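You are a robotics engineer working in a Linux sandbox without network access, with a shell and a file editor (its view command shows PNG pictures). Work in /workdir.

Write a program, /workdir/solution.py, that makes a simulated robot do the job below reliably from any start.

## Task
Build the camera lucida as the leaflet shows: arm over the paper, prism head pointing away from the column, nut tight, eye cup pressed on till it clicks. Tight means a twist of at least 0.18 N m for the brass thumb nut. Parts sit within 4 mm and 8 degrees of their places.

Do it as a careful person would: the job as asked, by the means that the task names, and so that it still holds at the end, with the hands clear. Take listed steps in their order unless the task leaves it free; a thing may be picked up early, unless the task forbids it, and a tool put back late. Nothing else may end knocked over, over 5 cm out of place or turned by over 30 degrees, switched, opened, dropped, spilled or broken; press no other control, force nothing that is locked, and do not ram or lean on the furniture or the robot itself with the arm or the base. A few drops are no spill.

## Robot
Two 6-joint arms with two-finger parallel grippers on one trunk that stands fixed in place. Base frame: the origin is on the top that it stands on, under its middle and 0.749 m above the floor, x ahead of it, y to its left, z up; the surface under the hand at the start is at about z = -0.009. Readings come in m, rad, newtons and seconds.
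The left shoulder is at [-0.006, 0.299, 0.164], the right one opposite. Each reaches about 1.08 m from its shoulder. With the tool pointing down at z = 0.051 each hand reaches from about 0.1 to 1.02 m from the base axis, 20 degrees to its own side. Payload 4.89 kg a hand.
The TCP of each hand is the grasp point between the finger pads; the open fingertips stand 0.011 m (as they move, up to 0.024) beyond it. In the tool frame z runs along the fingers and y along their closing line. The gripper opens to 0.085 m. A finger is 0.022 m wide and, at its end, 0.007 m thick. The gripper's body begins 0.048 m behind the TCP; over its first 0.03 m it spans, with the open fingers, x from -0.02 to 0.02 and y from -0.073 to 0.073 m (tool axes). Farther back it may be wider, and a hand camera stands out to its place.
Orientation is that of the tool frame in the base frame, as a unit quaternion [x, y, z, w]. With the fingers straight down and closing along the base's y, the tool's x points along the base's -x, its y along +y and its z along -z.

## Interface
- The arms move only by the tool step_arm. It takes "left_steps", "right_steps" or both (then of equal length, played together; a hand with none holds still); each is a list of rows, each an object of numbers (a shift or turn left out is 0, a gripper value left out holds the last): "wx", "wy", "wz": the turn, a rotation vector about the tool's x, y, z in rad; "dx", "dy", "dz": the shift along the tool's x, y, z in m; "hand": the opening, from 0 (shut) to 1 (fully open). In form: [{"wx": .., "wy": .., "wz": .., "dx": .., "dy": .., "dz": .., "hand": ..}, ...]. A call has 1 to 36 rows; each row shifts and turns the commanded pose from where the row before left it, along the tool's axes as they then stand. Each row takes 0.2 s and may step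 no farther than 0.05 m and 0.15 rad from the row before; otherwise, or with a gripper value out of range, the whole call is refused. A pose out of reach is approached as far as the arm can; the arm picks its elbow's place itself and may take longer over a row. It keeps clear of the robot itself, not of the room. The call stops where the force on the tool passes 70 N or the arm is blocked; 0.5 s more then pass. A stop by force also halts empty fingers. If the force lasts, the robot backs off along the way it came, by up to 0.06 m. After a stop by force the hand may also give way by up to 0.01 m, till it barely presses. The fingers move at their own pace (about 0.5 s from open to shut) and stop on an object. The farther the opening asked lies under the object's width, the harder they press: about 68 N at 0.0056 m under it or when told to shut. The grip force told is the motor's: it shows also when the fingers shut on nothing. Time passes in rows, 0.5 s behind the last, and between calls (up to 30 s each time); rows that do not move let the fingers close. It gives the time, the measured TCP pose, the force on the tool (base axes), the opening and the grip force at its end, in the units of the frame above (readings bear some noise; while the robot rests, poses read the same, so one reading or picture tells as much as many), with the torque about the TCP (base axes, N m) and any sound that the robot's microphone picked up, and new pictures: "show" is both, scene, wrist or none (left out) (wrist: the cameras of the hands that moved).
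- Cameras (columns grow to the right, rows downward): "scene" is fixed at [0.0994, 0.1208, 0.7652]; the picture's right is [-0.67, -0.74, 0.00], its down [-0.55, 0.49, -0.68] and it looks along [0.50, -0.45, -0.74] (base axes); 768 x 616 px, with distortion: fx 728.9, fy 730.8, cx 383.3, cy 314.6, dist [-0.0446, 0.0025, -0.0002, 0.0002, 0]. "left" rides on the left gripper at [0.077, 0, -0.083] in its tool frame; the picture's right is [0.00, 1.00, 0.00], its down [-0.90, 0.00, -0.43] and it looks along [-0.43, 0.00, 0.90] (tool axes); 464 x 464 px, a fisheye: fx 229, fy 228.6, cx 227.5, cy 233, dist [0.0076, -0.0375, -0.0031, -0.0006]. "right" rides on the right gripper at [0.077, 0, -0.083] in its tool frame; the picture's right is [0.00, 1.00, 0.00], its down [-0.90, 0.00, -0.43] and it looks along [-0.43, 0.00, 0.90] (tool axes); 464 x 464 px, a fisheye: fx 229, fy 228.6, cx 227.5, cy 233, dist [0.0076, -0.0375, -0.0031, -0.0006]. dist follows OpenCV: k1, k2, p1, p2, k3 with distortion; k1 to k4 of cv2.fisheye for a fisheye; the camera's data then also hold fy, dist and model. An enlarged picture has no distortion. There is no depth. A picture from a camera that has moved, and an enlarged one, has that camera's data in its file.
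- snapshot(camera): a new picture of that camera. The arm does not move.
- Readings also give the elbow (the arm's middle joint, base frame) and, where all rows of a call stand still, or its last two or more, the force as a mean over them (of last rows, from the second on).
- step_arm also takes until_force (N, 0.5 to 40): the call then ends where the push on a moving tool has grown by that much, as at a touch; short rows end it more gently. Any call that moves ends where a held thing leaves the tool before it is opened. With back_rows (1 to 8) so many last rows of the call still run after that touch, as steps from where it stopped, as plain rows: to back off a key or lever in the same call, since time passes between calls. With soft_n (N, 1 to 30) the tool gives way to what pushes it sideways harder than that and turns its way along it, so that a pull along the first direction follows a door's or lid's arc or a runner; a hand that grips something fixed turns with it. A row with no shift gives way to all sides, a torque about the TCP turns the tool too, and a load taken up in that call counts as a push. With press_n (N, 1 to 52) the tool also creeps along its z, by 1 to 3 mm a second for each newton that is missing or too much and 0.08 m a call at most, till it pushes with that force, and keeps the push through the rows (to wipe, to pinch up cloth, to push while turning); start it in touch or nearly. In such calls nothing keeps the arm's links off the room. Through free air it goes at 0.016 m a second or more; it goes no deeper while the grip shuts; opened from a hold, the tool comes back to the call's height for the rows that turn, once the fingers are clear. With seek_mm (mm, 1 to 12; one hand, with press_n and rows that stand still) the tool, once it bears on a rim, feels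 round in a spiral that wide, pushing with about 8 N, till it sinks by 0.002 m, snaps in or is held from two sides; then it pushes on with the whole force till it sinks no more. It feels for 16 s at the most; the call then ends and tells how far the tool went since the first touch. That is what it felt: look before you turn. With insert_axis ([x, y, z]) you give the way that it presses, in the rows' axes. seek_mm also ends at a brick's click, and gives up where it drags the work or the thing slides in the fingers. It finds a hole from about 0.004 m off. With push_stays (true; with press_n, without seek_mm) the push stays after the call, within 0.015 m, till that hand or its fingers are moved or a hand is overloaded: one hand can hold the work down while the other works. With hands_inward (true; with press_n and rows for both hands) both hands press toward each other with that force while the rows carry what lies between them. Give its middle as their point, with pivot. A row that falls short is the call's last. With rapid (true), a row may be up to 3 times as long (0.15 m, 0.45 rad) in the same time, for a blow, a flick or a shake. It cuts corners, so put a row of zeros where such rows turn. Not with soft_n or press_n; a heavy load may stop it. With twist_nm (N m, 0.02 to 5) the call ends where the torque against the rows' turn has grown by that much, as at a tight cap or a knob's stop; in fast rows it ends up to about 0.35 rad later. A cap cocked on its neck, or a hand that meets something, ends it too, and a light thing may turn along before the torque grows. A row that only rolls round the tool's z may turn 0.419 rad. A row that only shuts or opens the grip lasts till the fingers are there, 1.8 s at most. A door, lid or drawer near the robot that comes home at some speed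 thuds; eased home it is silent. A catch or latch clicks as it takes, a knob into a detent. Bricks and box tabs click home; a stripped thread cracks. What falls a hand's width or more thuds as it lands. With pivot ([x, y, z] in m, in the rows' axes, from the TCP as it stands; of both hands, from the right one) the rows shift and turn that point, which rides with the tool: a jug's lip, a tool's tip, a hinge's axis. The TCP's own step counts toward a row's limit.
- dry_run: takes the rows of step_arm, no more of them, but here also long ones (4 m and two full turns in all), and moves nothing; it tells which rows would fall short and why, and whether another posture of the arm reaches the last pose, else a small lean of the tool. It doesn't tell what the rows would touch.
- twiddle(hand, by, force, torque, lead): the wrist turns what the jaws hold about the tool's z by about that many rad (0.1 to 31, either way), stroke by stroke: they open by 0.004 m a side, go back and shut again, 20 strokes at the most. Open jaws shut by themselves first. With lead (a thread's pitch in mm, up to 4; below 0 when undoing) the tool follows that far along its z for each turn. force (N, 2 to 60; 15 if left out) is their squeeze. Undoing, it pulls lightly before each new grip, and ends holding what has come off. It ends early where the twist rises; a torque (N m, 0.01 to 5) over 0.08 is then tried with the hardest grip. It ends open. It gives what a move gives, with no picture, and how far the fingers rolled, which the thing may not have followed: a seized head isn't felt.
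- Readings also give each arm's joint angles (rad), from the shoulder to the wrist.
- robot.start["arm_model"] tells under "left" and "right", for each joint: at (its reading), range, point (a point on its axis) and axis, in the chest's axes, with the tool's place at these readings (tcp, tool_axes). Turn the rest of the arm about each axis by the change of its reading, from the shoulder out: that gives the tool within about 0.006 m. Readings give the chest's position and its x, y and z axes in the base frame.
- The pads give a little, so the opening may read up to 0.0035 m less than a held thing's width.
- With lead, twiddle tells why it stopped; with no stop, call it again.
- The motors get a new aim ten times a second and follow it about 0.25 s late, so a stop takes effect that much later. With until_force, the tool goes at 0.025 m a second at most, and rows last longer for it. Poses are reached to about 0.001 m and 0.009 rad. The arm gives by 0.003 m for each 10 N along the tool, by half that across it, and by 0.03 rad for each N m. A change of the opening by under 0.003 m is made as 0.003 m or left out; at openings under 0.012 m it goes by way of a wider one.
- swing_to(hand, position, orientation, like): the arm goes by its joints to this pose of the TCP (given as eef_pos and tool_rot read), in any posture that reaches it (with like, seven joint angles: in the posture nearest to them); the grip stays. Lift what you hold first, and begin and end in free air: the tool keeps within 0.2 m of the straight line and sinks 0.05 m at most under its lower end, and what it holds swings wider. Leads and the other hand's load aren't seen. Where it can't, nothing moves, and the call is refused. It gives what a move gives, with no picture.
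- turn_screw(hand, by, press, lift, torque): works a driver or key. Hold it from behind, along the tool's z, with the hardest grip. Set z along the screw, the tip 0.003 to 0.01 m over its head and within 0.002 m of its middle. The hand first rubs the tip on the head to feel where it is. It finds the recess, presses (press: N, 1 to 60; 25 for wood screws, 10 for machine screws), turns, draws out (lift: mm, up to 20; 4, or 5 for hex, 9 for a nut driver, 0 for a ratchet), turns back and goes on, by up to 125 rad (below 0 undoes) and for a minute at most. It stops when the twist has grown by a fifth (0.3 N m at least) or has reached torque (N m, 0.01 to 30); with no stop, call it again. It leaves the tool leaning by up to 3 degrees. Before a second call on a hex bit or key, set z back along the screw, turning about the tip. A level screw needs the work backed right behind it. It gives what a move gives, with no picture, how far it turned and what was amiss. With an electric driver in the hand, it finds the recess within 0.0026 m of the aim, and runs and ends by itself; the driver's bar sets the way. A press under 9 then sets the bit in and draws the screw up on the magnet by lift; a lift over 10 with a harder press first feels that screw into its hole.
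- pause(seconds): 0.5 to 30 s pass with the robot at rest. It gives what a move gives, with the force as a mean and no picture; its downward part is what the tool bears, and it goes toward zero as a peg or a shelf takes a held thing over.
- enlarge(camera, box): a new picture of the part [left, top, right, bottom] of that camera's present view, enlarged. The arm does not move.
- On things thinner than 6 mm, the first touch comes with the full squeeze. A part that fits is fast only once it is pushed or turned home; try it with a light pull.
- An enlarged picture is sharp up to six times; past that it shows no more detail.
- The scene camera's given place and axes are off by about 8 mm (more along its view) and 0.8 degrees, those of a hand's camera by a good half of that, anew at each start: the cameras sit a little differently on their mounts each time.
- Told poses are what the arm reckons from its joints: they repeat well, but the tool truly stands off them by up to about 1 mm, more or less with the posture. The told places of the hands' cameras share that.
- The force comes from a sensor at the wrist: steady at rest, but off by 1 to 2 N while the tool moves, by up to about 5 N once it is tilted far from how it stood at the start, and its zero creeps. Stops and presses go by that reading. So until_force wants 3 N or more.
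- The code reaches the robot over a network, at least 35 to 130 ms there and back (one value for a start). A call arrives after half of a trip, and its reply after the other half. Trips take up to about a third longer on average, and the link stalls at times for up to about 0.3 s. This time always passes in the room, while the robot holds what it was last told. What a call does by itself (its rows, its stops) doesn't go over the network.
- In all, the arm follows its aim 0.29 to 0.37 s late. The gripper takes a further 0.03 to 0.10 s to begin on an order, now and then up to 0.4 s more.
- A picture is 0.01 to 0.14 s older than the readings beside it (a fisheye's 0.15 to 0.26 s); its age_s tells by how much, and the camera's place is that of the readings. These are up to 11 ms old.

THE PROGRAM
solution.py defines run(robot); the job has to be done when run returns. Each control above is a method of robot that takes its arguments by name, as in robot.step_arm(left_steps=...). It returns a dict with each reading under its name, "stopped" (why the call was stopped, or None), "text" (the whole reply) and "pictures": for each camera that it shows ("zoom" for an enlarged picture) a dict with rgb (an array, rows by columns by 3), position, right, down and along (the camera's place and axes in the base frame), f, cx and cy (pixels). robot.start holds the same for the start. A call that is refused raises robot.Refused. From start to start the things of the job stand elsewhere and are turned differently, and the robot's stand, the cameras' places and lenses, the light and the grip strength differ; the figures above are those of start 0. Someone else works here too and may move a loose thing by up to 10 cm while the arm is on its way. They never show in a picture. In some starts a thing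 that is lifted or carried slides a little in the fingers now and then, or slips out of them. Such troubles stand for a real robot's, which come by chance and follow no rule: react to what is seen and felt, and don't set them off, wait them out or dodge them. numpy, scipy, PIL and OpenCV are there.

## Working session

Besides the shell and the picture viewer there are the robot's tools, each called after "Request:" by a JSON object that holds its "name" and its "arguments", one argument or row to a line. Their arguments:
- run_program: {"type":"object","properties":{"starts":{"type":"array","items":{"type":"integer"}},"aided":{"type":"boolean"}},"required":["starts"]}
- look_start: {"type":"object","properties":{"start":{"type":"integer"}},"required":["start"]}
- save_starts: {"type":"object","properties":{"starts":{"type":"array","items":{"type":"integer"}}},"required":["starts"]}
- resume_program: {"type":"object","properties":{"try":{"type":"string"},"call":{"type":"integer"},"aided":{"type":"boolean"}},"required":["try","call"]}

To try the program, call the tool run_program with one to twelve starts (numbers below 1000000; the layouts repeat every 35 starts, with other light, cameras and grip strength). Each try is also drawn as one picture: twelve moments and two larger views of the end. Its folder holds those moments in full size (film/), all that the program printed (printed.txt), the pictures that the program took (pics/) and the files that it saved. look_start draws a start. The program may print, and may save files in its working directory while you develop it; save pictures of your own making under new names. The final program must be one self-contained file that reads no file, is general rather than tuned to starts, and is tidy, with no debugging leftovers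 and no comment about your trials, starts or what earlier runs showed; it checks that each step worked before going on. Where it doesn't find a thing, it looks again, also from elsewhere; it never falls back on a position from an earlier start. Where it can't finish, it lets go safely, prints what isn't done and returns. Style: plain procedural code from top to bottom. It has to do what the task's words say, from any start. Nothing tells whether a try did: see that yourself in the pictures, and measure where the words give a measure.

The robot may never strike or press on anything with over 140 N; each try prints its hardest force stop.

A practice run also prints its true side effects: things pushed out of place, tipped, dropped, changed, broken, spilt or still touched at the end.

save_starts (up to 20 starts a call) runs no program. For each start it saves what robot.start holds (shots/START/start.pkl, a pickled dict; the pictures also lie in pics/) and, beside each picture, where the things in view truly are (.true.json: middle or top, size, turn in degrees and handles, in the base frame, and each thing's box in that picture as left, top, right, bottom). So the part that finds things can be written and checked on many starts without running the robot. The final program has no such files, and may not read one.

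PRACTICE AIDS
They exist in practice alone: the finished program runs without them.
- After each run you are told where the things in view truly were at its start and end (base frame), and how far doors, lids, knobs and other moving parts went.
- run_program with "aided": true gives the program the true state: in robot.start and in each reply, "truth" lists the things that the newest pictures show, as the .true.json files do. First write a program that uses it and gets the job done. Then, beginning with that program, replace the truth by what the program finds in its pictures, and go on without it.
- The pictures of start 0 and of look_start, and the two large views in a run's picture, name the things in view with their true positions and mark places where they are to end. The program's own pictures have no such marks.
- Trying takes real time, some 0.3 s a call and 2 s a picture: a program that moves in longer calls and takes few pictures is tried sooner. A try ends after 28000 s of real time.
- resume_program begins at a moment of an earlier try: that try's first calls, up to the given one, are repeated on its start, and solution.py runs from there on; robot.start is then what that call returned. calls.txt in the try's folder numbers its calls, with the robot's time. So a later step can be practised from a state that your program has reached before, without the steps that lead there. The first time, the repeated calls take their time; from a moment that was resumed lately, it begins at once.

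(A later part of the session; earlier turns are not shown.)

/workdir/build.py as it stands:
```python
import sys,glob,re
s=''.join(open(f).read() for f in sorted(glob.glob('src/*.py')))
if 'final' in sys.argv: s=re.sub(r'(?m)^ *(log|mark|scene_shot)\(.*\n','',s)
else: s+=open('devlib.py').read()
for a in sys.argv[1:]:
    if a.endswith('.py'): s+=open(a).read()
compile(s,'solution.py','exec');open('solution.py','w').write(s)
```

```bash
cd /workdir; cat $(ls -d runs/* | tail -1)/log.txt
```

```text
c4 spot board 0.57 0.62 <646.45 -339.01 0.14|0.0 0.1 -167.9>  #1
c5 spot column 0.36 0.00 <648.35 -382.26 -5.00|0.0 0.0 11.0>  #2
c6 spot column 0.34 0.04 <253.98 -492.46 -5.25|0.0 -0.0 11.6>  #3
c7 spot column 0.33 0.26 <628.27 -303.67 0.48|-0.1 -0.8 12.5>  #4
c10 spot column 0.36 0.00 <505.26 -402.67 -5.00|0.0 0.0 12.0>  #5
c13 spot column 0.55 0.92 <765.23 -263.63 4.86|-0.1 -0.3 78.4>  #6
c14 dry every row is in reach 
c16 calib view 0 0 203.90 0.94 <646.80 -338.15 -0.52|0.0 -0.6 -167.7>  #7
c19 calib view -2.40 0 103.90 0.86 <653.32 -332.41 -2.05|0.6 0.0 -167.7>  #8
c22 calib view -0.80 0 103.90 0.96 <650.25 -338.96 -1.88|0.4 -0.2 -167.7>  #9
c25 calib view 0.80 0 103.90 0.94 <644.13 -335.99 -1.91|-0.2 -0.2 -167.8>  #10
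c28 calib view 2.40 0 103.90 0.88 <647.10 -329.90 -1.76|-0.0 0.4 -167.8>  #11
c31 calib view 1.57 -0.50 97.78 0.90 <644.85 -329.49 -3.20|-0.4 0.4 -167.6>  #12
c34 calib view 0 0.40 99.95 0.91 <649.37 -339.01 -1.41|-0.4 -0.5 -167.9>  #13
c34 calibrated [5.54 -0.76 5.13] [2.80 -4.22 -5.96] 969.00 <648.76 -334.42 -8.59|0.0 0.0 -167.6> 0.27 [0.94 0.71 0.91 0.93 0.89 0.85 0.91] 
c37 spot column 0.33 0.11 <642.76 -378.65 -2.38|0.1 0.2 11.5>  #14
c38 spot column 0.32 0.24 <251.22 -470.24 -8.58|-0.0 -0.0 8.9>  #15
c39 spot column 0.30 0.24 <625.62 -300.67 -2.19|0.1 -0.1 12.9>  #16
c40 spot arm 0.56 0.93 <604.21 -200.49 -8.89|0.0 0.0 171.1>  #17
c41 spot nut 0.67 0.66 <321.14 -361.93 -8.63|-0.0 -0.0 0.0>  #18
c42 spot head 0.57 0.71 <416.71 -170.15 -8.68|-0.0 -0.0 109.3>  #19
c43 spot cup 0.69 0.65 <356.69 -124.21 -8.62|-0.0 0.0 0.4>  #20
c46 spot column 0.28 0.18 <499.05 -392.85 -2.55|0.0 -0.4 11.8>  #21
c49 spot column 0.54 0.93 <766.59 -259.21 -4.20|0.0 0.1 78.6>  #22
c49 MARK column 
c53 pick column 0.96 <766.47 -259.99 -3.57|0.1 -0.1 78.7>  #23
c56 hold column 0.95 opening 23.30 change <0.58 -0.28 0.29|-0.3 0.3 -0.3>  #24
c58 hold column 0.86 opening 23.30 change <0.17 0.90 -0.10|-0.1 -0.5 -0.1>  #25
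c60 dry right hand would fall short: row 5, 6 (row 5: joint 4 at its end (1 is at the shoulder); short by 0.002 m and  
c61 dry right hand would fall short: row 6 (row 6: joint 4 at its end (1 is at the shoulder); short by 0.001 m and 0.1 
c63   ! {'stopped': 'stopped in row 5 (right hand): the held thing left the tool; the commanded pose is now the measured one', 'heard': 'thud', 'stopped in row 5 (right hand)': 'the held thing left the tool; the commanded pose is now the measured one'} 
c64 scene #26 
c66 hold column 0.30 opening 15.10 change <-0.12 0.19 -0.03|0.0 -0.0 0.0>  #27
c70 hold column 0.21 opening 14.90 change <-0.02 0.08 0.02|-0.0 -0.2 0.0>  #28
c71 base board 0.96 <649.05 -334.46 -8.63|0.0 -0.0 -167.6> change <-0.28 0.11 -0.05|-0.0 0.0 -0.1>  #29
c73 hold column 0.37 opening 14.90 change <0.34 3.49 -0.23|-0.0 -0.7 -0.0>  #30
c74 down None <-0.02 -0.67 -3.22|0.2 0.2 0.1> [0.50 0.10 0.50] 
c75 hold column 0.30 opening 14.90 change <0.01 0.52 -0.21|-0.1 0.0 -0.1>  #31
c78 placed column 0.08 <655.85 -333.01 13.10|0.1 -0.1 99.2> off <-0.02 -6.94 0.41|-0.1 -0.1 -3.2>  #32
c79 scene #33 
c79 MARK arm 
c83 pick arm 0.89 <604.52 -200.22 -9.14|0.0 0.0 171.5>  #34
```

```bash
cd /workdir && ls && wc -l src/* devlib.py build.py && cat src/a_geometry.py && cat src/b_vision.py
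```

```text
base.py
build.py
devlib.py
g1.pkl
g2.pkl
g2.py
geo.py
m1.png
m2.png
m3.png
m4.png
mont.py
pics
runs
shots
solution.py
src
start0
t1.py
t2.py
t3.py
t4.py
t5.py
t6.py
tab.py
tab.txt
  180 src/a_geometry.py
  275 src/b_vision.py
  162 src/c_motion.py
  102 src/d_find.py
  101 src/e_work.py
   60 devlib.py
    7 build.py
  887 total
"""Builds the camera lucida with the right arm: column, arm, nut, prism head, eye cup.

Parts are found by fitting their edges to the hand camera's pictures, on the table, in the
fingers and again once in place. Lengths are in mm and poses are 4x4 matrices in the base frame.
"""
import cv2
import numpy as np
from numpy.linalg import inv, norm
from scipy.spatial.transform import Rotation

# What is known so far: the newest reading, the tool's pose, the parts' poses and so on.
state = {}


class Failed(Exception):
    """A step did not work."""


# ---------------------------------------------------------------- poses

def frame(shift=(0, 0, 0), turn=(0, 0, 0)):
    pose = np.eye(4)
    pose[:3, :3] = cv2.Rodrigues(np.array(turn, float))[0]
    pose[:3, 3] = shift
    return pose


def spin(angle):
    return frame(turn=(0, 0, angle))


def along_z(distance):
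    return frame((0, 0, distance))


def apply(pose, points):
    return np.asarray(points, float) @ pose[:3, :3].T + pose[:3, 3]


def turn_of(pose):
    return Rotation.from_matrix(pose[:3, :3]).as_rotvec()


def yaw_of(pose):
    return np.arctan2(pose[1, 0], pose[0, 0])


def lean_of(pose):
    return np.arccos(np.clip(pose[2, 2], -1, 1))


DOWN = frame(turn=(0, np.pi, 0))                                            # fingers down
CAMERA = frame((76.4, 0, -83.25), (0, -0.4448, 0)) @ spin(np.pi / 2)        # told place on the tool


# ---------------------------------------------------------------- shapes
# A shape has edge samples (point, tangent), convex solids (half spaces), which hide what is
# behind them, upright drums, whose outline depends on the view, and boxes (low, high corner).

def line(a, b):
    a, b = np.array(a, float), np.array(b, float)
    steps = np.linspace(0.1, 0.9, int(np.clip(norm(b - a) / 1.6, 2, 22)))[:, None]
    return np.hstack([a + steps * (b - a), np.tile((b - a) / norm(b - a), (len(steps), 1))])


def oblong(x0, x1, y, z):
    corners = [(x0, -y, z), (x1, -y, z), (x1, y, z), (x0, y, z)]
    return {"edges": [line(corners[i - 1], corners[i]) for i in range(4)]}


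def ring(r, z, x=0):
    a = np.linspace(0, 2 * np.pi, int(np.clip(6 * r, 16, 48)), endpoint=False)
    return {"edges": [np.stack([x + r * np.cos(a), r * np.sin(a), z + 0 * a,
                                -np.sin(a), np.cos(a), 0 * a], 1)]}


def block(x0, x1, y, z0, z1, sides=True):
    edges = oblong(x0, x1, y, z1)["edges"]
    if sides:
        edges += oblong(x0, x1, y, z0)["edges"]
        edges += [line((u, v, z0), (u, v, z1)) for u in (x0, x1) for v in (-y, y)]
    solid = np.c_[np.vstack([np.eye(3), -np.eye(3)]), [x1, y, z1, -x0, y, -z0]]
    return {"edges": edges, "solids": [solid], "boxes": [[(x0, -y, z0), (x1, y, z1)]]}


def drum(r0, r1, z0, z1, x=0):
    a = np.linspace(0, 2 * np.pi, 24, endpoint=False)
    flare = (r1 - r0) / (z1 - z0)
    wall = np.stack([np.cos(a), np.sin(a), 0 * a - flare, 0.99 * r0 + x * np.cos(a) - flare * z0], 1)
    return {"solids": [np.vstack([wall, (0, 0, 1, z1), (0, 0, -1, -z0)])],
            "drums": [(r0, r1, z0, z1, x)], "boxes": [[(x - r1, -r1, z0), (x + r1, r1, z1)]]}


def shape(*pieces):
    whole = {key: [item for piece in pieces for item in piece.get(key, [])]
             for key in ("edges", "solids", "drums", "boxes")}
    whole["boxes"] = np.array(whole["boxes"], float)
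    return whole


# The kit's proportions; its size is measured. Each part's z is up as built and its x points
# from the column to the paper.
SHAPES = {
    "board": shape(block(-26.8, 203, 79.8, 0, 20.3, False), oblong(44.1, 193.3, 70.4, 22),
                   block(-16, 16, 32, 20.3, 23.8, False), block(-16, 16, 16, 23.8, 55.4, False),
                   oblong(-7.3, 7.3, 7.3, 55.4)),
    "holder": shape(block(-35.2, 35.2, 35.2, 0, 26.4, False)),
    "column": shape(block(-7.05, 7.05, 7.05, 1.5, 107.6), block(-12, 12, 12, 107.6, 111.4),
                    block(-5.05, 5.05, 5.05, 111.4, 124.8), drum(3, 3, 126, 141), ring(2.03, 142)),
    "arm": shape(block(-14, 93.4, 13, 0, 14.4, False), oblong(-5.27, 5.27, 5.27, 14.4),
                 block(73.6, 83.7, 5.05, 14.6, 26.8), block(75.8, 81.5, 2.85, 26.8, 29, False)),
    "nut": shape(drum(8.2, 8.2, 0, 5.9), drum(13.05, 13.05, 5.9, 15), drum(12.1, 12.1, 15, 16.1),
                 ring(8.2, 0), ring(13.05, 5.9), ring(12.1, 16.1), ring(3.33, 16.1)),
    "head": shape(block(-21.9, 21.9, 14.8, 0, 27.1), drum(6, 6, 27.1, 33.6, 10),
                  drum(6, 4.72, 33.6, 35, 10), ring(6, 33.6, 10), ring(4.72, 35, 10), ring(3.1, 35, 10)),
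    "cup": shape(drum(11.5, 11.5, 0, 11.8), drum(11.5, 13.1, 11.8, 17),
                 ring(11.5, 0), ring(13.1, 17), ring(11.2, 17)),
}

# The leaflet's steps: each part, what it goes on, where its origin then is on that, and how far
# it slides in.
STEPS = {
    "column": ("board", (0, 0, 22), 34),
    "arm": ("column", (0, 0, 111.6), 30.5),
    "nut": ("arm", (0, 0, 15), 15.5),
    "head": ("arm", (88.65, 0, 15), 14),
    "cup": ("head", (10, 0, 28), 7),
}
# In how many ways round a part looks the same.
SYMMETRY = {"board": 1, "holder": 4, "column": 4, "arm": 1, "nut": 16, "head": 1, "cup": 16}
USUAL_SCALE = 0.96


def sized(lengths):
    return state["scale"] * np.asarray(lengths, float)


def bounds(kind):
    boxes = SHAPES[kind]["boxes"]
    return sized([boxes[:, 0].min(0), boxes[:, 1].max(0)])


def corners(kind, pose):
    return apply(pose, np.stack(np.meshgrid(*bounds(kind).T), -1).reshape(-1, 3))


def middle(kind, pose):
    return apply(pose, bounds(kind).mean(0))


def unhidden(points, eye, solids, margin):
    """Tells which points the eye sees past these solids, each grown by the margin."""
    seen = np.ones(len(points), bool)
    for solid in solids:
        outside = points @ solid[:, :3].T - solid[:, 3] - margin
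        rate = (eye - points) @ solid[:, :3].T + 1e-9
        crossing = -outside / rate
        seen &= (np.where(rate < 0, crossing, 0).max(1, initial=0)
                 >= np.where(rate > 0, crossing, 1).min(1, initial=1))
    return seen


def visible_edges(kind, pose, eye):
    """The edge samples of a lone part that face the eye, in the part's unscaled frame."""
    eye = apply(inv(pose), eye) / state["scale"]
    edges = list(SHAPES[kind]["edges"])
    for r0, r1, z0, z1, x in SHAPES[kind]["drums"]:
        bearing = np.arctan2(eye[1], eye[0] - x)
        spread = np.arccos(r1 / max(np.hypot(eye[1], eye[0] - x), r1))
        edges += [line((x + r0 * np.cos(a), r0 * np.sin(a), z0), (x + r1 * np.cos(a), r1 * np.sin(a), z1))
                  for a in (bearing - spread, bearing + spread) if spread > 0.5 and z1 - z0 > 2]
    edges = np.vstack(edges)
    return edges[unhidden(edges[:, :3], eye, SHAPES[kind]["solids"], -0.15)]


def fingertip(opening):
    """How far the fingertips stand beyond the TCP."""
    return np.sqrt(57 ** 2 - (opening / 2 - 6) ** 2) - 33


# ---------------------------------------------------------------- fitting shapes to pictures

def prepare(picture):
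    """Adds the told camera pose and a smoothed logarithmic image to a picture."""
    told = frame(1000 * np.array(picture["position"]))
    axes = np.stack([picture["right"], picture["down"], picture["along"]], 1)
    told[:3, :3] = Rotation.from_matrix(axes).as_matrix()
    image = cv2.GaussianBlur(np.log(np.float32(picture["rgb"]) + 40), (0, 0), 0.8)
    return dict(picture, told=told, image=image, tool=told @ inv(CAMERA), opening=state["opening"])


def camera_of(view):
    return view["told"] @ state["mount"]


def project(view, points):
    local = apply(inv(camera_of(view)), points)
    if view.get("model") == "fisheye":
        radius = norm(local[..., :2], axis=-1, keepdims=True) + 1e-9
        angle = np.minimum(np.arctan2(radius, local[..., 2:]), 1.3)
        flat = local[..., :2] / radius * angle * np.polyval([*view["dist"][::-1], 1], angle ** 2)
    else:
        flat = local[..., :2] / np.maximum(local[..., 2:], 1)
    return flat * (view["f"], view.get("fy", view["f"])) + (view["cx"], view["cy"])


def sample(image, pixels):
    return cv2.remap(image, np.float32(pixels), None, cv2.INTER_LINEAR, borderMode=cv2.BORDER_REPLICATE)


def in_sight(view, points, others=()):
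    """Tells which points lie in the picture, hidden neither by the fingers nor by other parts."""
    pixels = project(view, points)
    size = np.array(view["image"].shape[1::-1])
    seen = ((pixels > 3) & (pixels < size - 4)).all(1)
    if view.get("model") == "fisheye":
        seen &= norm(pixels - size / 2, axis=1) < size[0] / 2 - 6
    eye = camera_of(view)[:3, 3]
    for side in (-1, 1):
        for inset, half, back, front in ((-8.5, 8, -16, fingertip(view["opening"])), (-8, 17, -70, -20)):
            to_finger = inv(view["tool"] @ frame((0, side * (view["opening"] / 2 - inset), 0)))
            seen &= unhidden(apply(to_finger, points), apply(to_finger, eye),
                             block(-11, 11, half, back, front)["solids"], 1)
    for kind, pose in others:
        seen &= unhidden(apply(inv(pose), points) / state["scale"], apply(inv(pose), eye) / state["scale"],
                         SHAPES[kind]["solids"], 0.5)
    return seen


def match_edges(view, kind, pose, reach):
    """Looks across each visible edge sample for the picture's edge, up to reach mm away.

    Gives the samples' points, the pixels found, the normals, the weights and the misses in mm.
    """
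    eye = camera_of(view)[:3, 3]
    edges = visible_edges(kind, pose, eye)
    others = [item for item in state["poses"].items() if item[0] != kind]
    edges = edges[in_sight(view, apply(pose, sized(edges[:, :3])), others)]
    if len(edges) < 8:
        return np.zeros((0, 3)), np.zeros((0, 2)), np.zeros((0, 2)), np.zeros(0), np.zeros(0)
    points = apply(pose, sized(edges[:, :3]))
    pixels = project(view, points)
    tangents = project(view, points + 0.1 * edges[:, 3:] @ pose[:3, :3].T) - pixels
    tangents /= norm(tangents, axis=1, keepdims=True) + 1e-9
    normals = tangents[:, ::-1] * (1, -1)
    per_mm = view["f"] / norm(points.mean(0) - eye)
    reach = max(np.ceil(reach * per_mm), 2)
    offsets = np.arange(-reach - 1, reach + 1.1, 0.5)
    across = pixels[:, None] + offsets[:, None] * normals[:, None]
    profile = np.mean([sample(view["image"], across + k * tangents[:, None]) for k in (-2, 0, 2)], 0)
    slope = norm(profile[:, 2:] - profile[:, :-2], axis=2)
    before, here, after, offsets = slope[:, :-2], slope[:, 1:-1], slope[:, 2:], offsets[2:-2]
    peaks = (here > before) & (here >= after)
    best = (np.arange(len(edges)), (peaks * np.sqrt(here) * np.exp(-1.5 * (offsets / reach) ** 2)).argmax(1))
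    found = offsets[best[1]] + ((before - after) / np.minimum(before - 2 * here + after, -1e-9) * peaks)[best] / 4
    weights = peaks[best] * np.clip((here[best] - 0.012) / 0.05, 0, 1)
    return edges[:, :3], pixels + found[:, None] * normals, normals, weights, abs(found) / min(per_mm, 4)


def robust_step(misses, weights, spread, offset, width):
    """One Gauss-Newton step on misses(step) that discounts outliers and keeps to a prior."""
    start = misses(0 * spread)
    slopes = np.stack([(misses(nudge) - start) * 1e3 for nudge in np.diag(spread) * 1e-3], 1)
    step = 0 * spread
    for _ in range(6):
        trust = weights / (1 + ((start + slopes @ step) / width) ** 2) / (3 * width) ** 2
        step = -np.linalg.solve(slopes.T @ (slopes * trust[:, None]) + np.eye(len(spread)),
                                slopes.T @ (trust * start) + offset / spread)
    return step * spread


def fit(kind, pose, views, spread, reach=2.5, axes=np.eye(4)):
    """Fits a part's pose to pictures; gives it and the share of its edges that were found.

    spread tells how far it may be off, as three shifts and three turns in the given axes.
    """
    pivot = frame(middle(kind, pose), turn_of(axes))
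    relative, spread, offset = inv(pivot) @ pose, np.array(spread, float), np.zeros(6)

    def moved(step):
        return pivot @ frame(*np.split(offset + step, 2)) @ relative

    def misses(step):
        return np.concatenate([((project(view, apply(moved(step), sized(m[0]))) - m[1]) * m[2]).sum(1)
                               for view, m in zip(views, matches)])

    for span in np.geomspace(reach, 0.4, 7):
        matches = [match_edges(view, kind, moved(0), span) for view in views]
        weights = np.concatenate([m[3] for m in matches])
        if weights.sum() < 8:
            return pose, 0.0
        offset += robust_step(misses, weights, spread, offset, max(np.median(abs(misses(0))), 0.6))
    return moved(0), agreement(kind, moved(0), views)


def agreement(kind, pose, views):
    matches = [match_edges(view, kind, pose, 1.2) for view in views]
    found = np.concatenate([np.minimum(3 * m[3], 1) * (m[4] < 0.42) for m in matches])
    return found.sum() / (len(found) + 5)


def from_above(view, image, centre, half, step):
    """The image as it lies on a level square round the centre, with x down and y across."""
    ticks = step * np.arange(-half, half + 1)
    points = centre + np.stack(np.meshgrid(ticks, ticks, [0], indexing="ij"), -1)[:, :, 0]
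    return sample(image, project(view, points)), points


def search(view, kind, guesses, radius):
    """Slides each guessed pose about by up to radius; gives them by how well their edges match."""
    eye = camera_of(view)[:3, 3]
    centre = middle(kind, guesses[0])
    extent = norm(np.ptp(bounds(kind), axis=0)[:2])
    per_mm = view["f"] / norm(centre - eye)
    step = max(extent / 90, 0.5, 0.7 / per_mm)
    outlines = []
    for pose in guesses:
        edges = visible_edges(kind, pose, eye)
        ends = apply(pose, sized([edges[:, :3], edges[:, :3] + 0.1 * edges[:, 3:]])) - eye
        outlines.append((eye + ends * (centre[2] - eye[2]) / ends[..., 2:] - centre)[..., :2] / step)
    half, slide = int(max(abs(outline).max() for outline in outlines)) + 2, int(radius / step) + 1
    smooth = cv2.GaussianBlur(view["image"], (0, 0), 0.4 * step * per_mm)
    plan, _ = from_above(view, smooth, centre, half + slide, step)
    slant = ((np.gradient(plan, axis=0) + 1j * np.gradient(plan, axis=1)) ** 2).sum(2)
    slant /= abs(slant) + 0.07 ** 2
    field = cv2.GaussianBlur(np.float32(np.dstack([slant.real, slant.imag])), (0, 0), 1.0)
    ranked = []
    for pose, (starts, ends) in zip(guesses, outlines):
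        angle = 2 * np.arctan2(*(ends - starts).T[::-1])
        stencil = np.zeros((2 * half + 1, 2 * half + 1, 2), np.float32)
        np.add.at(stencil, tuple(np.rint(starts + half).astype(int).T), -np.c_[np.cos(angle), np.sin(angle)])
        _, score, _, (j, i) = cv2.minMaxLoc(cv2.matchTemplate(field, stencil, cv2.TM_CCORR))
        ranked.append((score / len(angle), frame(((i - slide) * step, (j - slide) * step, 0)) @ pose))
    return sorted(ranked, key=lambda item: -item[0])


def turned(kind, pose, angles):
    """The pose turned about the upright through the part's middle, by each of the angles."""
    pivot = frame(middle(kind, pose))
    return [pivot @ spin(angle) @ inv(pivot) @ pose for angle in angles]


def standing(kind, spot):
    """The ways in which a part can stand upright on the table at a spot."""
    pose = frame((*(spot[:2] - bounds(kind).mean(0)[:2]), state["table"]))
    if SYMMETRY[kind] > 4:
        return [pose]
    return turned(kind, pose, np.arange(0, 2 * np.pi / SYMMETRY[kind], np.radians(10 if kind == "head" else 4)))


def colour_map(view):
    """The table from above: its points, which of them are seen, and colours against the mat's."""
    centre = np.array([*camera_of(view)[:2, 3], state["table"] + 15]) + (30, 0, 0)
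    plan, points = from_above(view, np.log(np.float32(view["rgb"]) + 10), centre, 190, 2)
    plan = cv2.GaussianBlur(plan, (0, 0), 0.8)
    pixels = project(view, points)
    size = view["rgb"].shape[0]
    seen = (norm(pixels - size / 2, axis=2) < size / 2 - 8) & (pixels[..., 1] < 0.56 * size)
    near = plan[seen & (norm(points - centre, axis=2) < 220)]
    greenness = near @ (-0.7, 1, -0.3)
    red, green, blue = np.moveaxis(plan - np.median(near[greenness > np.percentile(greenness, 60)], 0), 2, 0)
    return points, seen, red - green, blue - green, green


def likely_spots(view, kind):
    """Places on the mat that have the part's colour and about its size, the likeliest first."""
    points, seen, redder, bluer, lighter = colour_map(view)
    white = (lighter > 0.05) & (redder > 0.06) & (bluer > -0.1)
    colour, width = {
        "board": (white, 110),
        "holder": ((redder > 0.2) & (redder < 0.7) & (bluer < -0.08) & (lighter > -0.55), 55),
        "arm": (white, 20),
        "nut": ((redder > 0.08) & (redder < 0.55) & (lighter > -0.15), 20),
        "head": ((redder > 0.04) & (redder < 0.4) & (bluer > -0.02) & (lighter < -0.15), 26),
        "cup": ((redder > 0.7) & (bluer > -0.35), 18),
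    }[kind]
    mat = (abs(redder) < 0.09) & (abs(bluer) < 0.12)

    def share(mask, side):
        return cv2.blur(np.float32(mask & seen), (int(side / 2) | 1,) * 2)

    score = (share(colour, width) - share(colour, 2.6 * width)) * np.minimum(share(mat, 2 * width + 60), 0.35)
    spots = []
    for _ in range(8):
        _, best, _, (j, i) = cv2.minMaxLoc(score)
        if best < 0.05:
            break
        spots.append(points[i, j])
        cv2.circle(score, (j, i), int(0.4 * width + 10), 0, -1)
    return spots


def candidates(view, kind):
    """Rough poses of a part in a wide picture, the likeliest first."""
    radius = {"board": 60, "arm": 55}.get(kind, 20)
    ranked = [search(view, kind, standing(kind, spot), radius)[0] for spot in likely_spots(view, kind)]
    return sorted(ranked, key=lambda item: -item[0])


def brightness(view, points):
    return sample(view["image"], project(view, points)[None]).mean()


ON_TABLE = (5, 5, 0.5, 0.002, 0.002, 0.1)


def pin_down(view, kind, pose, radius, spread=ON_TABLE):
    """Finds a part within radius of a rough pose; gives its pose and how well that fits."""
    angles = [0] if SYMMETRY[kind] > 4 else np.radians(np.arange(-15, 16, 3))
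    pose, quality = fit(kind, search(view, kind, turned(kind, pose, angles), radius)[0][1], [view], spread)
    if kind == "arm":
        hole = sized([(x, y, 14.4) for x in (-3, 0, 3) for y in (-3, 0, 3)])
        other = turned(kind, pose, [np.pi])[0]
        if brightness(view, apply(other, hole)) < brightness(view, apply(pose, hole)):
            pose, quality = fit(kind, other, [view], spread)
    return pose, quality


def find_leaflets(views):
    """The slanted leaflets beside the work as obstacles, from where their feet meet the mat."""
    foot = []
    for view in views:
        points, seen, redder, bluer, lighter = colour_map(view)
        white = seen & (lighter > -0.25) & (redder > 0.06) & (redder < 0.35) & (bluer > -0.07)
        mat = seen & (redder < 0.06) & (abs(bluer) < 0.12)
        behind = np.mean([np.roll(white, k, 1) for k in range(1, 30)], 0)
        foot.append(points[white & ~np.roll(white, -1, 1) & np.roll(mat, -3, 1) & np.roll(mat, -4, 1)
                           & np.roll(mat, -7, 1) & (behind > 0.6)])
    foot = np.vstack(foot)
    foot = foot[box_distance(foot, state["poses"]["board"], bounds("board")) > 12]
    leaflets = []
    while len(leaflets) < 2:
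        lines = []
        for angle in np.radians(np.arange(-45, 46)):
            across = apply(spin(-angle), foot)[:, 1]
            counts, levels = np.histogram(across, np.arange(-1500, 1000, 4))
            counts = np.convolve(counts, (1, 1), "same")
            lines.append((counts.max(), angle, levels[counts.argmax()]))
        count, angle, level = max(lines)
        if count < 100:
            break
        local = apply(spin(-angle), foot)
        left, right = np.percentile(local[abs(local[:, 1] - level) < 5, 0], (1, 99))
        extra = np.clip(440 - (right - left), 20, 110)
        leaflets.append((spin(angle) @ frame((0, level - 6, state["table"]), (np.radians(30), 0, 0)),
                         np.array([(left - extra, -150, 0), (right + extra, 0, 335)])))
        foot = foot[abs(local[:, 1] - level) > 12]
    return leaflets


def box_distance(points, pose, box):
    beyond = abs(apply(inv(pose), points) - box.mean(0)) - np.ptp(box, axis=0) / 2
    return norm(np.maximum(beyond, 0), axis=1) + np.minimum(beyond.max(1), 0)
```

```bash
cd /workdir && cat src/c_motion.py src/d_find.py
```

```text
# ---------------------------------------------------------------- moving the right arm

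ROLL_LIMIT = 2.85
CRUISE = 280                     # a height of the TCP over the table that clears everything
ROW_KEYS = ("dx", "dy", "dz", "wx", "wy", "wz")


def note(reply):
    """Keeps a call's readings."""
    state["reply"] = reply
    state["tool"] = frame(1000 * np.array(reply["right_eef_pos"]),
                          Rotation.from_quat(reply["right_tool_rot"]).as_rotvec())
    state["opening"] = 1000 * reply["right_gripper_width"]
    return reply


def posture(tool):
    """The wrist's roll at a tool pose, and balls (x, y, z, radius) round the arm's joints."""
    wrist = apply(tool, (0, 0, -242))
    x, y = wrist[:2] - state["base"][:2]
    bearing = np.arctan2(y, x) - np.arcsin(134 / max(np.hypot(x, y), 134))
    side = np.array([-np.sin(bearing), np.cos(bearing), 0])
    link = np.cross(tool[:3, 2], side)
    link /= norm(link)
    balls = [(*(wrist - back * link - across * side), 56) for back, across in ((0, 0), (100, 0), (100, 65), (100, 130))]
    return np.arctan2(link @ tool[:3, 1], -link @ tool[:3, 0]), balls + [(*(state["base"] + 145 * side), 68)]


def clearance(tool, opening, skip=()):
    """How far hand, arm and load are at a tool pose from everything known."""
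    tip, half = fingertip(opening), opening / 2
    finger = [(-5.5, half + 5, tip - 6, 6.5), (5.5, half + 5, tip - 6, 6.5), (0, half + 9, tip - 24, 12),
              (0, half + 17, tip - 48, 18), (0, 40 + opening / 6, -62, 22)]
    hand = np.array([(x, side * y, z, r) for x, y, z, r in finger for side in (-1, 1)]
                    + [(0, 0, -88, 40), (0, 0, -130, 44), (0, 0, -180, 44), (77, 0, -95, 24)])
    balls = np.vstack([np.c_[apply(tool, hand[:, :3]), hand[:, 3]], posture(tool)[1]])
    least = (balls[8:, 2] - balls[8:, 3]).min() - state["table"]
    if state["held"] and state["held"] not in skip:
        ends = corners(state["held"], tool @ state["hold"])
        load = np.linspace(ends, ends.mean(0), 3, endpoint=False).reshape(-1, 3)
        balls = np.vstack([balls, np.c_[load, np.full(len(load), 2)]])
    things = [(pose, sized(box)) for kind, pose in state["poses"].items()
              if kind != state["held"] and kind not in skip for box in SHAPES[kind]["boxes"]]
    return min([least] + [(box_distance(balls[:, :3], *thing) - balls[:, 3]).min()
                          for thing in things + state["leaflets"]])


def glide(start, goal, stride, twist=0.12):
    """Poses from start to goal that ease in and out and roll the wrist the way that it can go."""
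    roll_from, roll_to = posture(start)[0], posture(goal)[0]
    level = start @ spin(-roll_from)
    swing = turn_of(inv(level) @ goal @ spin(-roll_to))
    shift = goal[:3, 3] - start[:3, 3]
    angle = norm(swing + (0, 0, roll_to - roll_from))
    t = np.linspace(0, 1, 1 + int(np.ceil(1.5 * max(norm(shift) / stride, angle / twist, 0.1))))[1:]
    return [frame(k * shift) @ level @ frame(turn=k * swing) @ spin(roll_from + k * (roll_to - roll_from))
            for k in t * t * (3 - 2 * t)]


def through(stops, stride, twist=0.12):
    return [pose for a, b in zip([state["tool"]] + stops, stops) for pose in glide(a, b, stride, twist)]


def rows_for(poses):
    steps = [inv(a) @ b for a, b in zip([state["tool"]] + poses, poses)]
    return [dict(zip(ROW_KEYS, np.r_[step[:3, 3] / 1000, turn_of(step)].tolist())) for step in steps]


def play(robot, poses, **options):
    """Moves through the poses, a row each; gives why it was stopped, if it was."""
    rows = rows_for(poses)
    for first in range(0, len(rows), 36):
        stopped = note(robot.step_arm(right_steps=rows[first:first + 36], **options))["stopped"]
        if stopped:
            return stopped
    return None


def raised(pose, height):
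    return along_z(height) @ pose


def move(robot, stops, stride=40):
    """Moves through free air and comes to rest. Short last rows make the arm arrive exactly."""
    goal = stops[-1]
    poses = through(stops[:-1] + [raised(goal, 5)], 25 if state["held"] else stride)
    stopped = play(robot, poses + [raised(goal, 2.5), goal, goal, goal])
    if stopped or norm(state["tool"][:3, 3] - goal[:3, 3]) > 4:
        raise Failed(f"the arm did not arrive ({stopped or 'out of reach'})")


def reachable(robot, stops):
    poses = through(stops, 100, 0.5)
    poses = poses[::-(len(poses) // 37 + 1)][::-1]
    return "would fall short" not in robot.dry_run(right_steps=rows_for(poses))["text"]


def route(goal):
    """The stops on the lowest way to the goal that keeps clear of everything."""
    start, opening = state["tool"], state["opening"]
    needed = min(clearance(start, opening) - 1, clearance(goal, opening) - 1, 18)
    for level in np.arange(min(start[2, 3], goal[2, 3]), state["table"] + CRUISE + 130, 40):
        stops = [raised(end, level - end[2, 3]) for end in (start, goal) if level > end[2, 3] + 5] + [goal]
        if all(clearance(pose, opening) > needed for pose in through(stops, 15, 0.2)):
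            break
    return stops


def travel(robot, goal):
    move(robot, route(goal))


def best_of(robot, tools, opening, back=0, skip=(), least=1):
    """The tool pose among these that leans and rolls least, is clear and can be reached.

    It is entered along the tool's axis from so far back. Gives None if there is none.
    """
    ranked = []
    for tool in tools:
        roll = abs(posture(tool)[0])
        room = min(clearance(tool @ along_z(-d), opening, skip) for d in {0, back / 2, back})
        if roll < ROLL_LIMIT and room > least:
            ranked.append((12 * lean_of(tool @ DOWN) + roll + 20 / (min(room, 30) + 1), tool))
    for _, tool in sorted(ranked, key=lambda item: item[0])[:40]:
        if reachable(robot, route(tool @ along_z(-back)) + [tool]):
            return tool
    return None


def set_opening(robot, opening):
    tool = state["tool"]
    note(robot.step_arm(right_steps=[{"hand": float(np.clip(opening / 85, 0, 1))}, {}, {}]))
    state["tool"] = tool


def wide_look(robot):
    view = prepare(robot.snapshot(camera="right")["pictures"]["right"])
    state["tool"] = view["tool"]
    return view


def close_look(robot, points, margin=10):
    """An enlarged picture of the space round these points."""
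    lens = dict(state["lens"], told=state["tool"] @ CAMERA)
    size = lens["rgb"].shape[0]
    pixels = project(lens, points)
    half = int(np.clip(np.ptp(pixels, axis=0).max() / 2 + margin, 39, 125))
    u, v = np.clip((pixels.min(0) + pixels.max(0)) / 2, half, size - half).astype(int).tolist()
    view = prepare(robot.enlarge(camera="right", box=[u - half, v - half, u + half, v + half])["pictures"]["zoom"])
    state["tool"] = view["tool"]
    return view


def park_left_arm(robot):
    """Takes the left hand back in front of its own shoulder, out of the right arm's way."""
    start = robot.start
    shift = np.add(start["arm_model"]["left"]["point"][0], (0.4, 0, 0.35)) - start["left_eef_pos"]
    count = int(norm(shift) / 0.04) + 1
    step = Rotation.from_quat(start["left_tool_rot"]).inv().apply(shift) / count
    robot.step_arm(left_steps=[dict(zip(ROW_KEYS, step.tolist()))] * count)


# ---------------------------------------------------------------- finding things

# Where the hand goes to look over the table, from its arm's base. The first three cover its reach.
LOOKOUTS = [(490, 70), (320, 70), (660, 70), (620, 230), (380, 230), (330, -70), (600, -70)]
GOOD_FIT = 0.55


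def lookout(index):
    return frame((*(state["base"][:2] + LOOKOUTS[index]), state["table"] + CRUISE)) @ DOWN


def column_in_holder(view, holder):
    state["poses"]["holder"] = holder
    return pin_down(view, "column", holder @ along_z(sized(6.2)), 5, (2, 2, 2, 0.02, 0.02, 0.1))


def spot(robot, view, kind):
    """Looks for a part in a wide picture and confirms it in an enlarged one."""
    sought = "holder" if kind == "column" else kind
    spread = ON_TABLE if state["calibrated"] else (5, 5, 10, 0.01, 0.01, 0.1)
    for score, rough in candidates(view, sought)[:3]:
        if score < 0.27:
            break
        points = np.vstack([corners(sought, rough), corners(kind, rough)])
        close = view if kind == "board" else close_look(robot, points)
        pose, quality = pin_down(close, sought, rough, 12, spread)
        if kind == "column" and quality > 0.4:
            pose, quality = column_in_holder(close, pose)
        log("spot", kind, score, quality, pose, shot=(close, kind, pose))
        if quality > GOOD_FIT:
            state["poses"][kind] = pose
            return
        state["poses"].pop(sought, None)


def survey(robot, kinds, at_least=0):
    """Goes from lookout to lookout till all these parts are found; gives the pictures."""
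    for kind in kinds:
        state["poses"].pop(kind, None)
    views = []
    for index in range(len(LOOKOUTS)):
        travel(robot, lookout(index))
        views.append(wide_look(robot))
        for kind in kinds:
            if kind not in state["poses"]:
                spot(robot, views[-1], kind)
        missing = [kind for kind in kinds if kind not in state["poses"]]
        if not missing and len(views) >= at_least:
            return views
    raise Failed("not found: " + ", ".join(missing))


def socket_end(board):
    return apply(board, sized([(x, y, 22) for x in (-27, 70) for y in (-80, 80)] + [(0, 0, 56)]))


def calibrate(robot):
    """Measures the camera's true mount, the table's height and the kit's size on the board."""
    board = state["poses"]["board"]
    socket = frame(apply(board, sized((0, 0, 56))))
    ahead = socket @ DOWN @ spin(-posture(socket @ DOWN)[0])
    views, matches = [], []
    for roll, lean, back in ((0, 0, 150), (-2.4, 0, 50), (-0.8, 0, 50), (0.8, 0, 50), (2.4, 0, 50),
                             (1.57, -0.5, 50), (0, 0.4, 50)):
        tools = (ahead @ spin(roll) @ frame(turn=(0, lean, 0)) @ along_z(-d) for d in range(back, 200, 30))
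        tool = next((t for t in tools if best_of(robot, [t], state["opening"], least=25) is not None), None)
        if tool is None:
            continue
        travel(robot, tool)
        view = close_look(robot, socket_end(board))
        pose, quality = pin_down(view, "board", board, 30, (8, 8, 10, 0.02, 0.02, 0.1))
        pose, quality = fit("board", pose, [view], (8, 8, 10, 0.02, 0.02, 0.1))
        log("calib view", roll, lean, tool[2, 3], quality, pose, shot=(view, "board", pose))
        if quality > GOOD_FIT:
            views.append(view)
            matches.append(match_edges(view, "board", pose, 0.6))
    if len(views) < 5:
        raise Failed("the board was not seen well enough to calibrate the camera")

    def adopt(values):
        state["mount"], state["scale"] = frame(values[6:9], values[9:12]), USUAL_SCALE + values[12]
        return board @ frame(values[:3], values[3:6])

    def misses(step):
        pose = adopt(offset + step)
        return np.concatenate([((project(view, apply(pose, sized(m[0]))) - m[1]) * m[2]).sum(1)
                               for view, m in zip(views, matches)])

    offset, spread = np.zeros(13), np.array([20, 20, 20, 0.001, 0.001, 0.1, 5, 5, 5, 0.01, 0.01, 0.01, 0.05])
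    for width in (20, 5, 2, 1, 0.6, 0.6, 0.6):
        offset += robust_step(misses, np.concatenate([m[3] for m in matches]), spread, offset, width)
        if width <= 1:
            matches = [match_edges(view, "board", adopt(offset), 0.6) for view in views]
    log("calibrated", offset[6:9], offset[9:12] * 1e3, 1e3 * (USUAL_SCALE + offset[12]), adopt(offset), np.median(abs(misses(0))), [round(agreement("board", adopt(offset), [view]), 2) for view in views])
    if min(agreement("board", adopt(offset), [view]) for view in views) < GOOD_FIT:
        adopt(0 * offset)
        raise Failed("the pictures of the board do not agree")
    board = adopt(offset)
    state["poses"]["board"] = frame(board[:3, 3]) @ spin(yaw_of(board))
    state.update(table=board[2, 3], calibrated=True)
```

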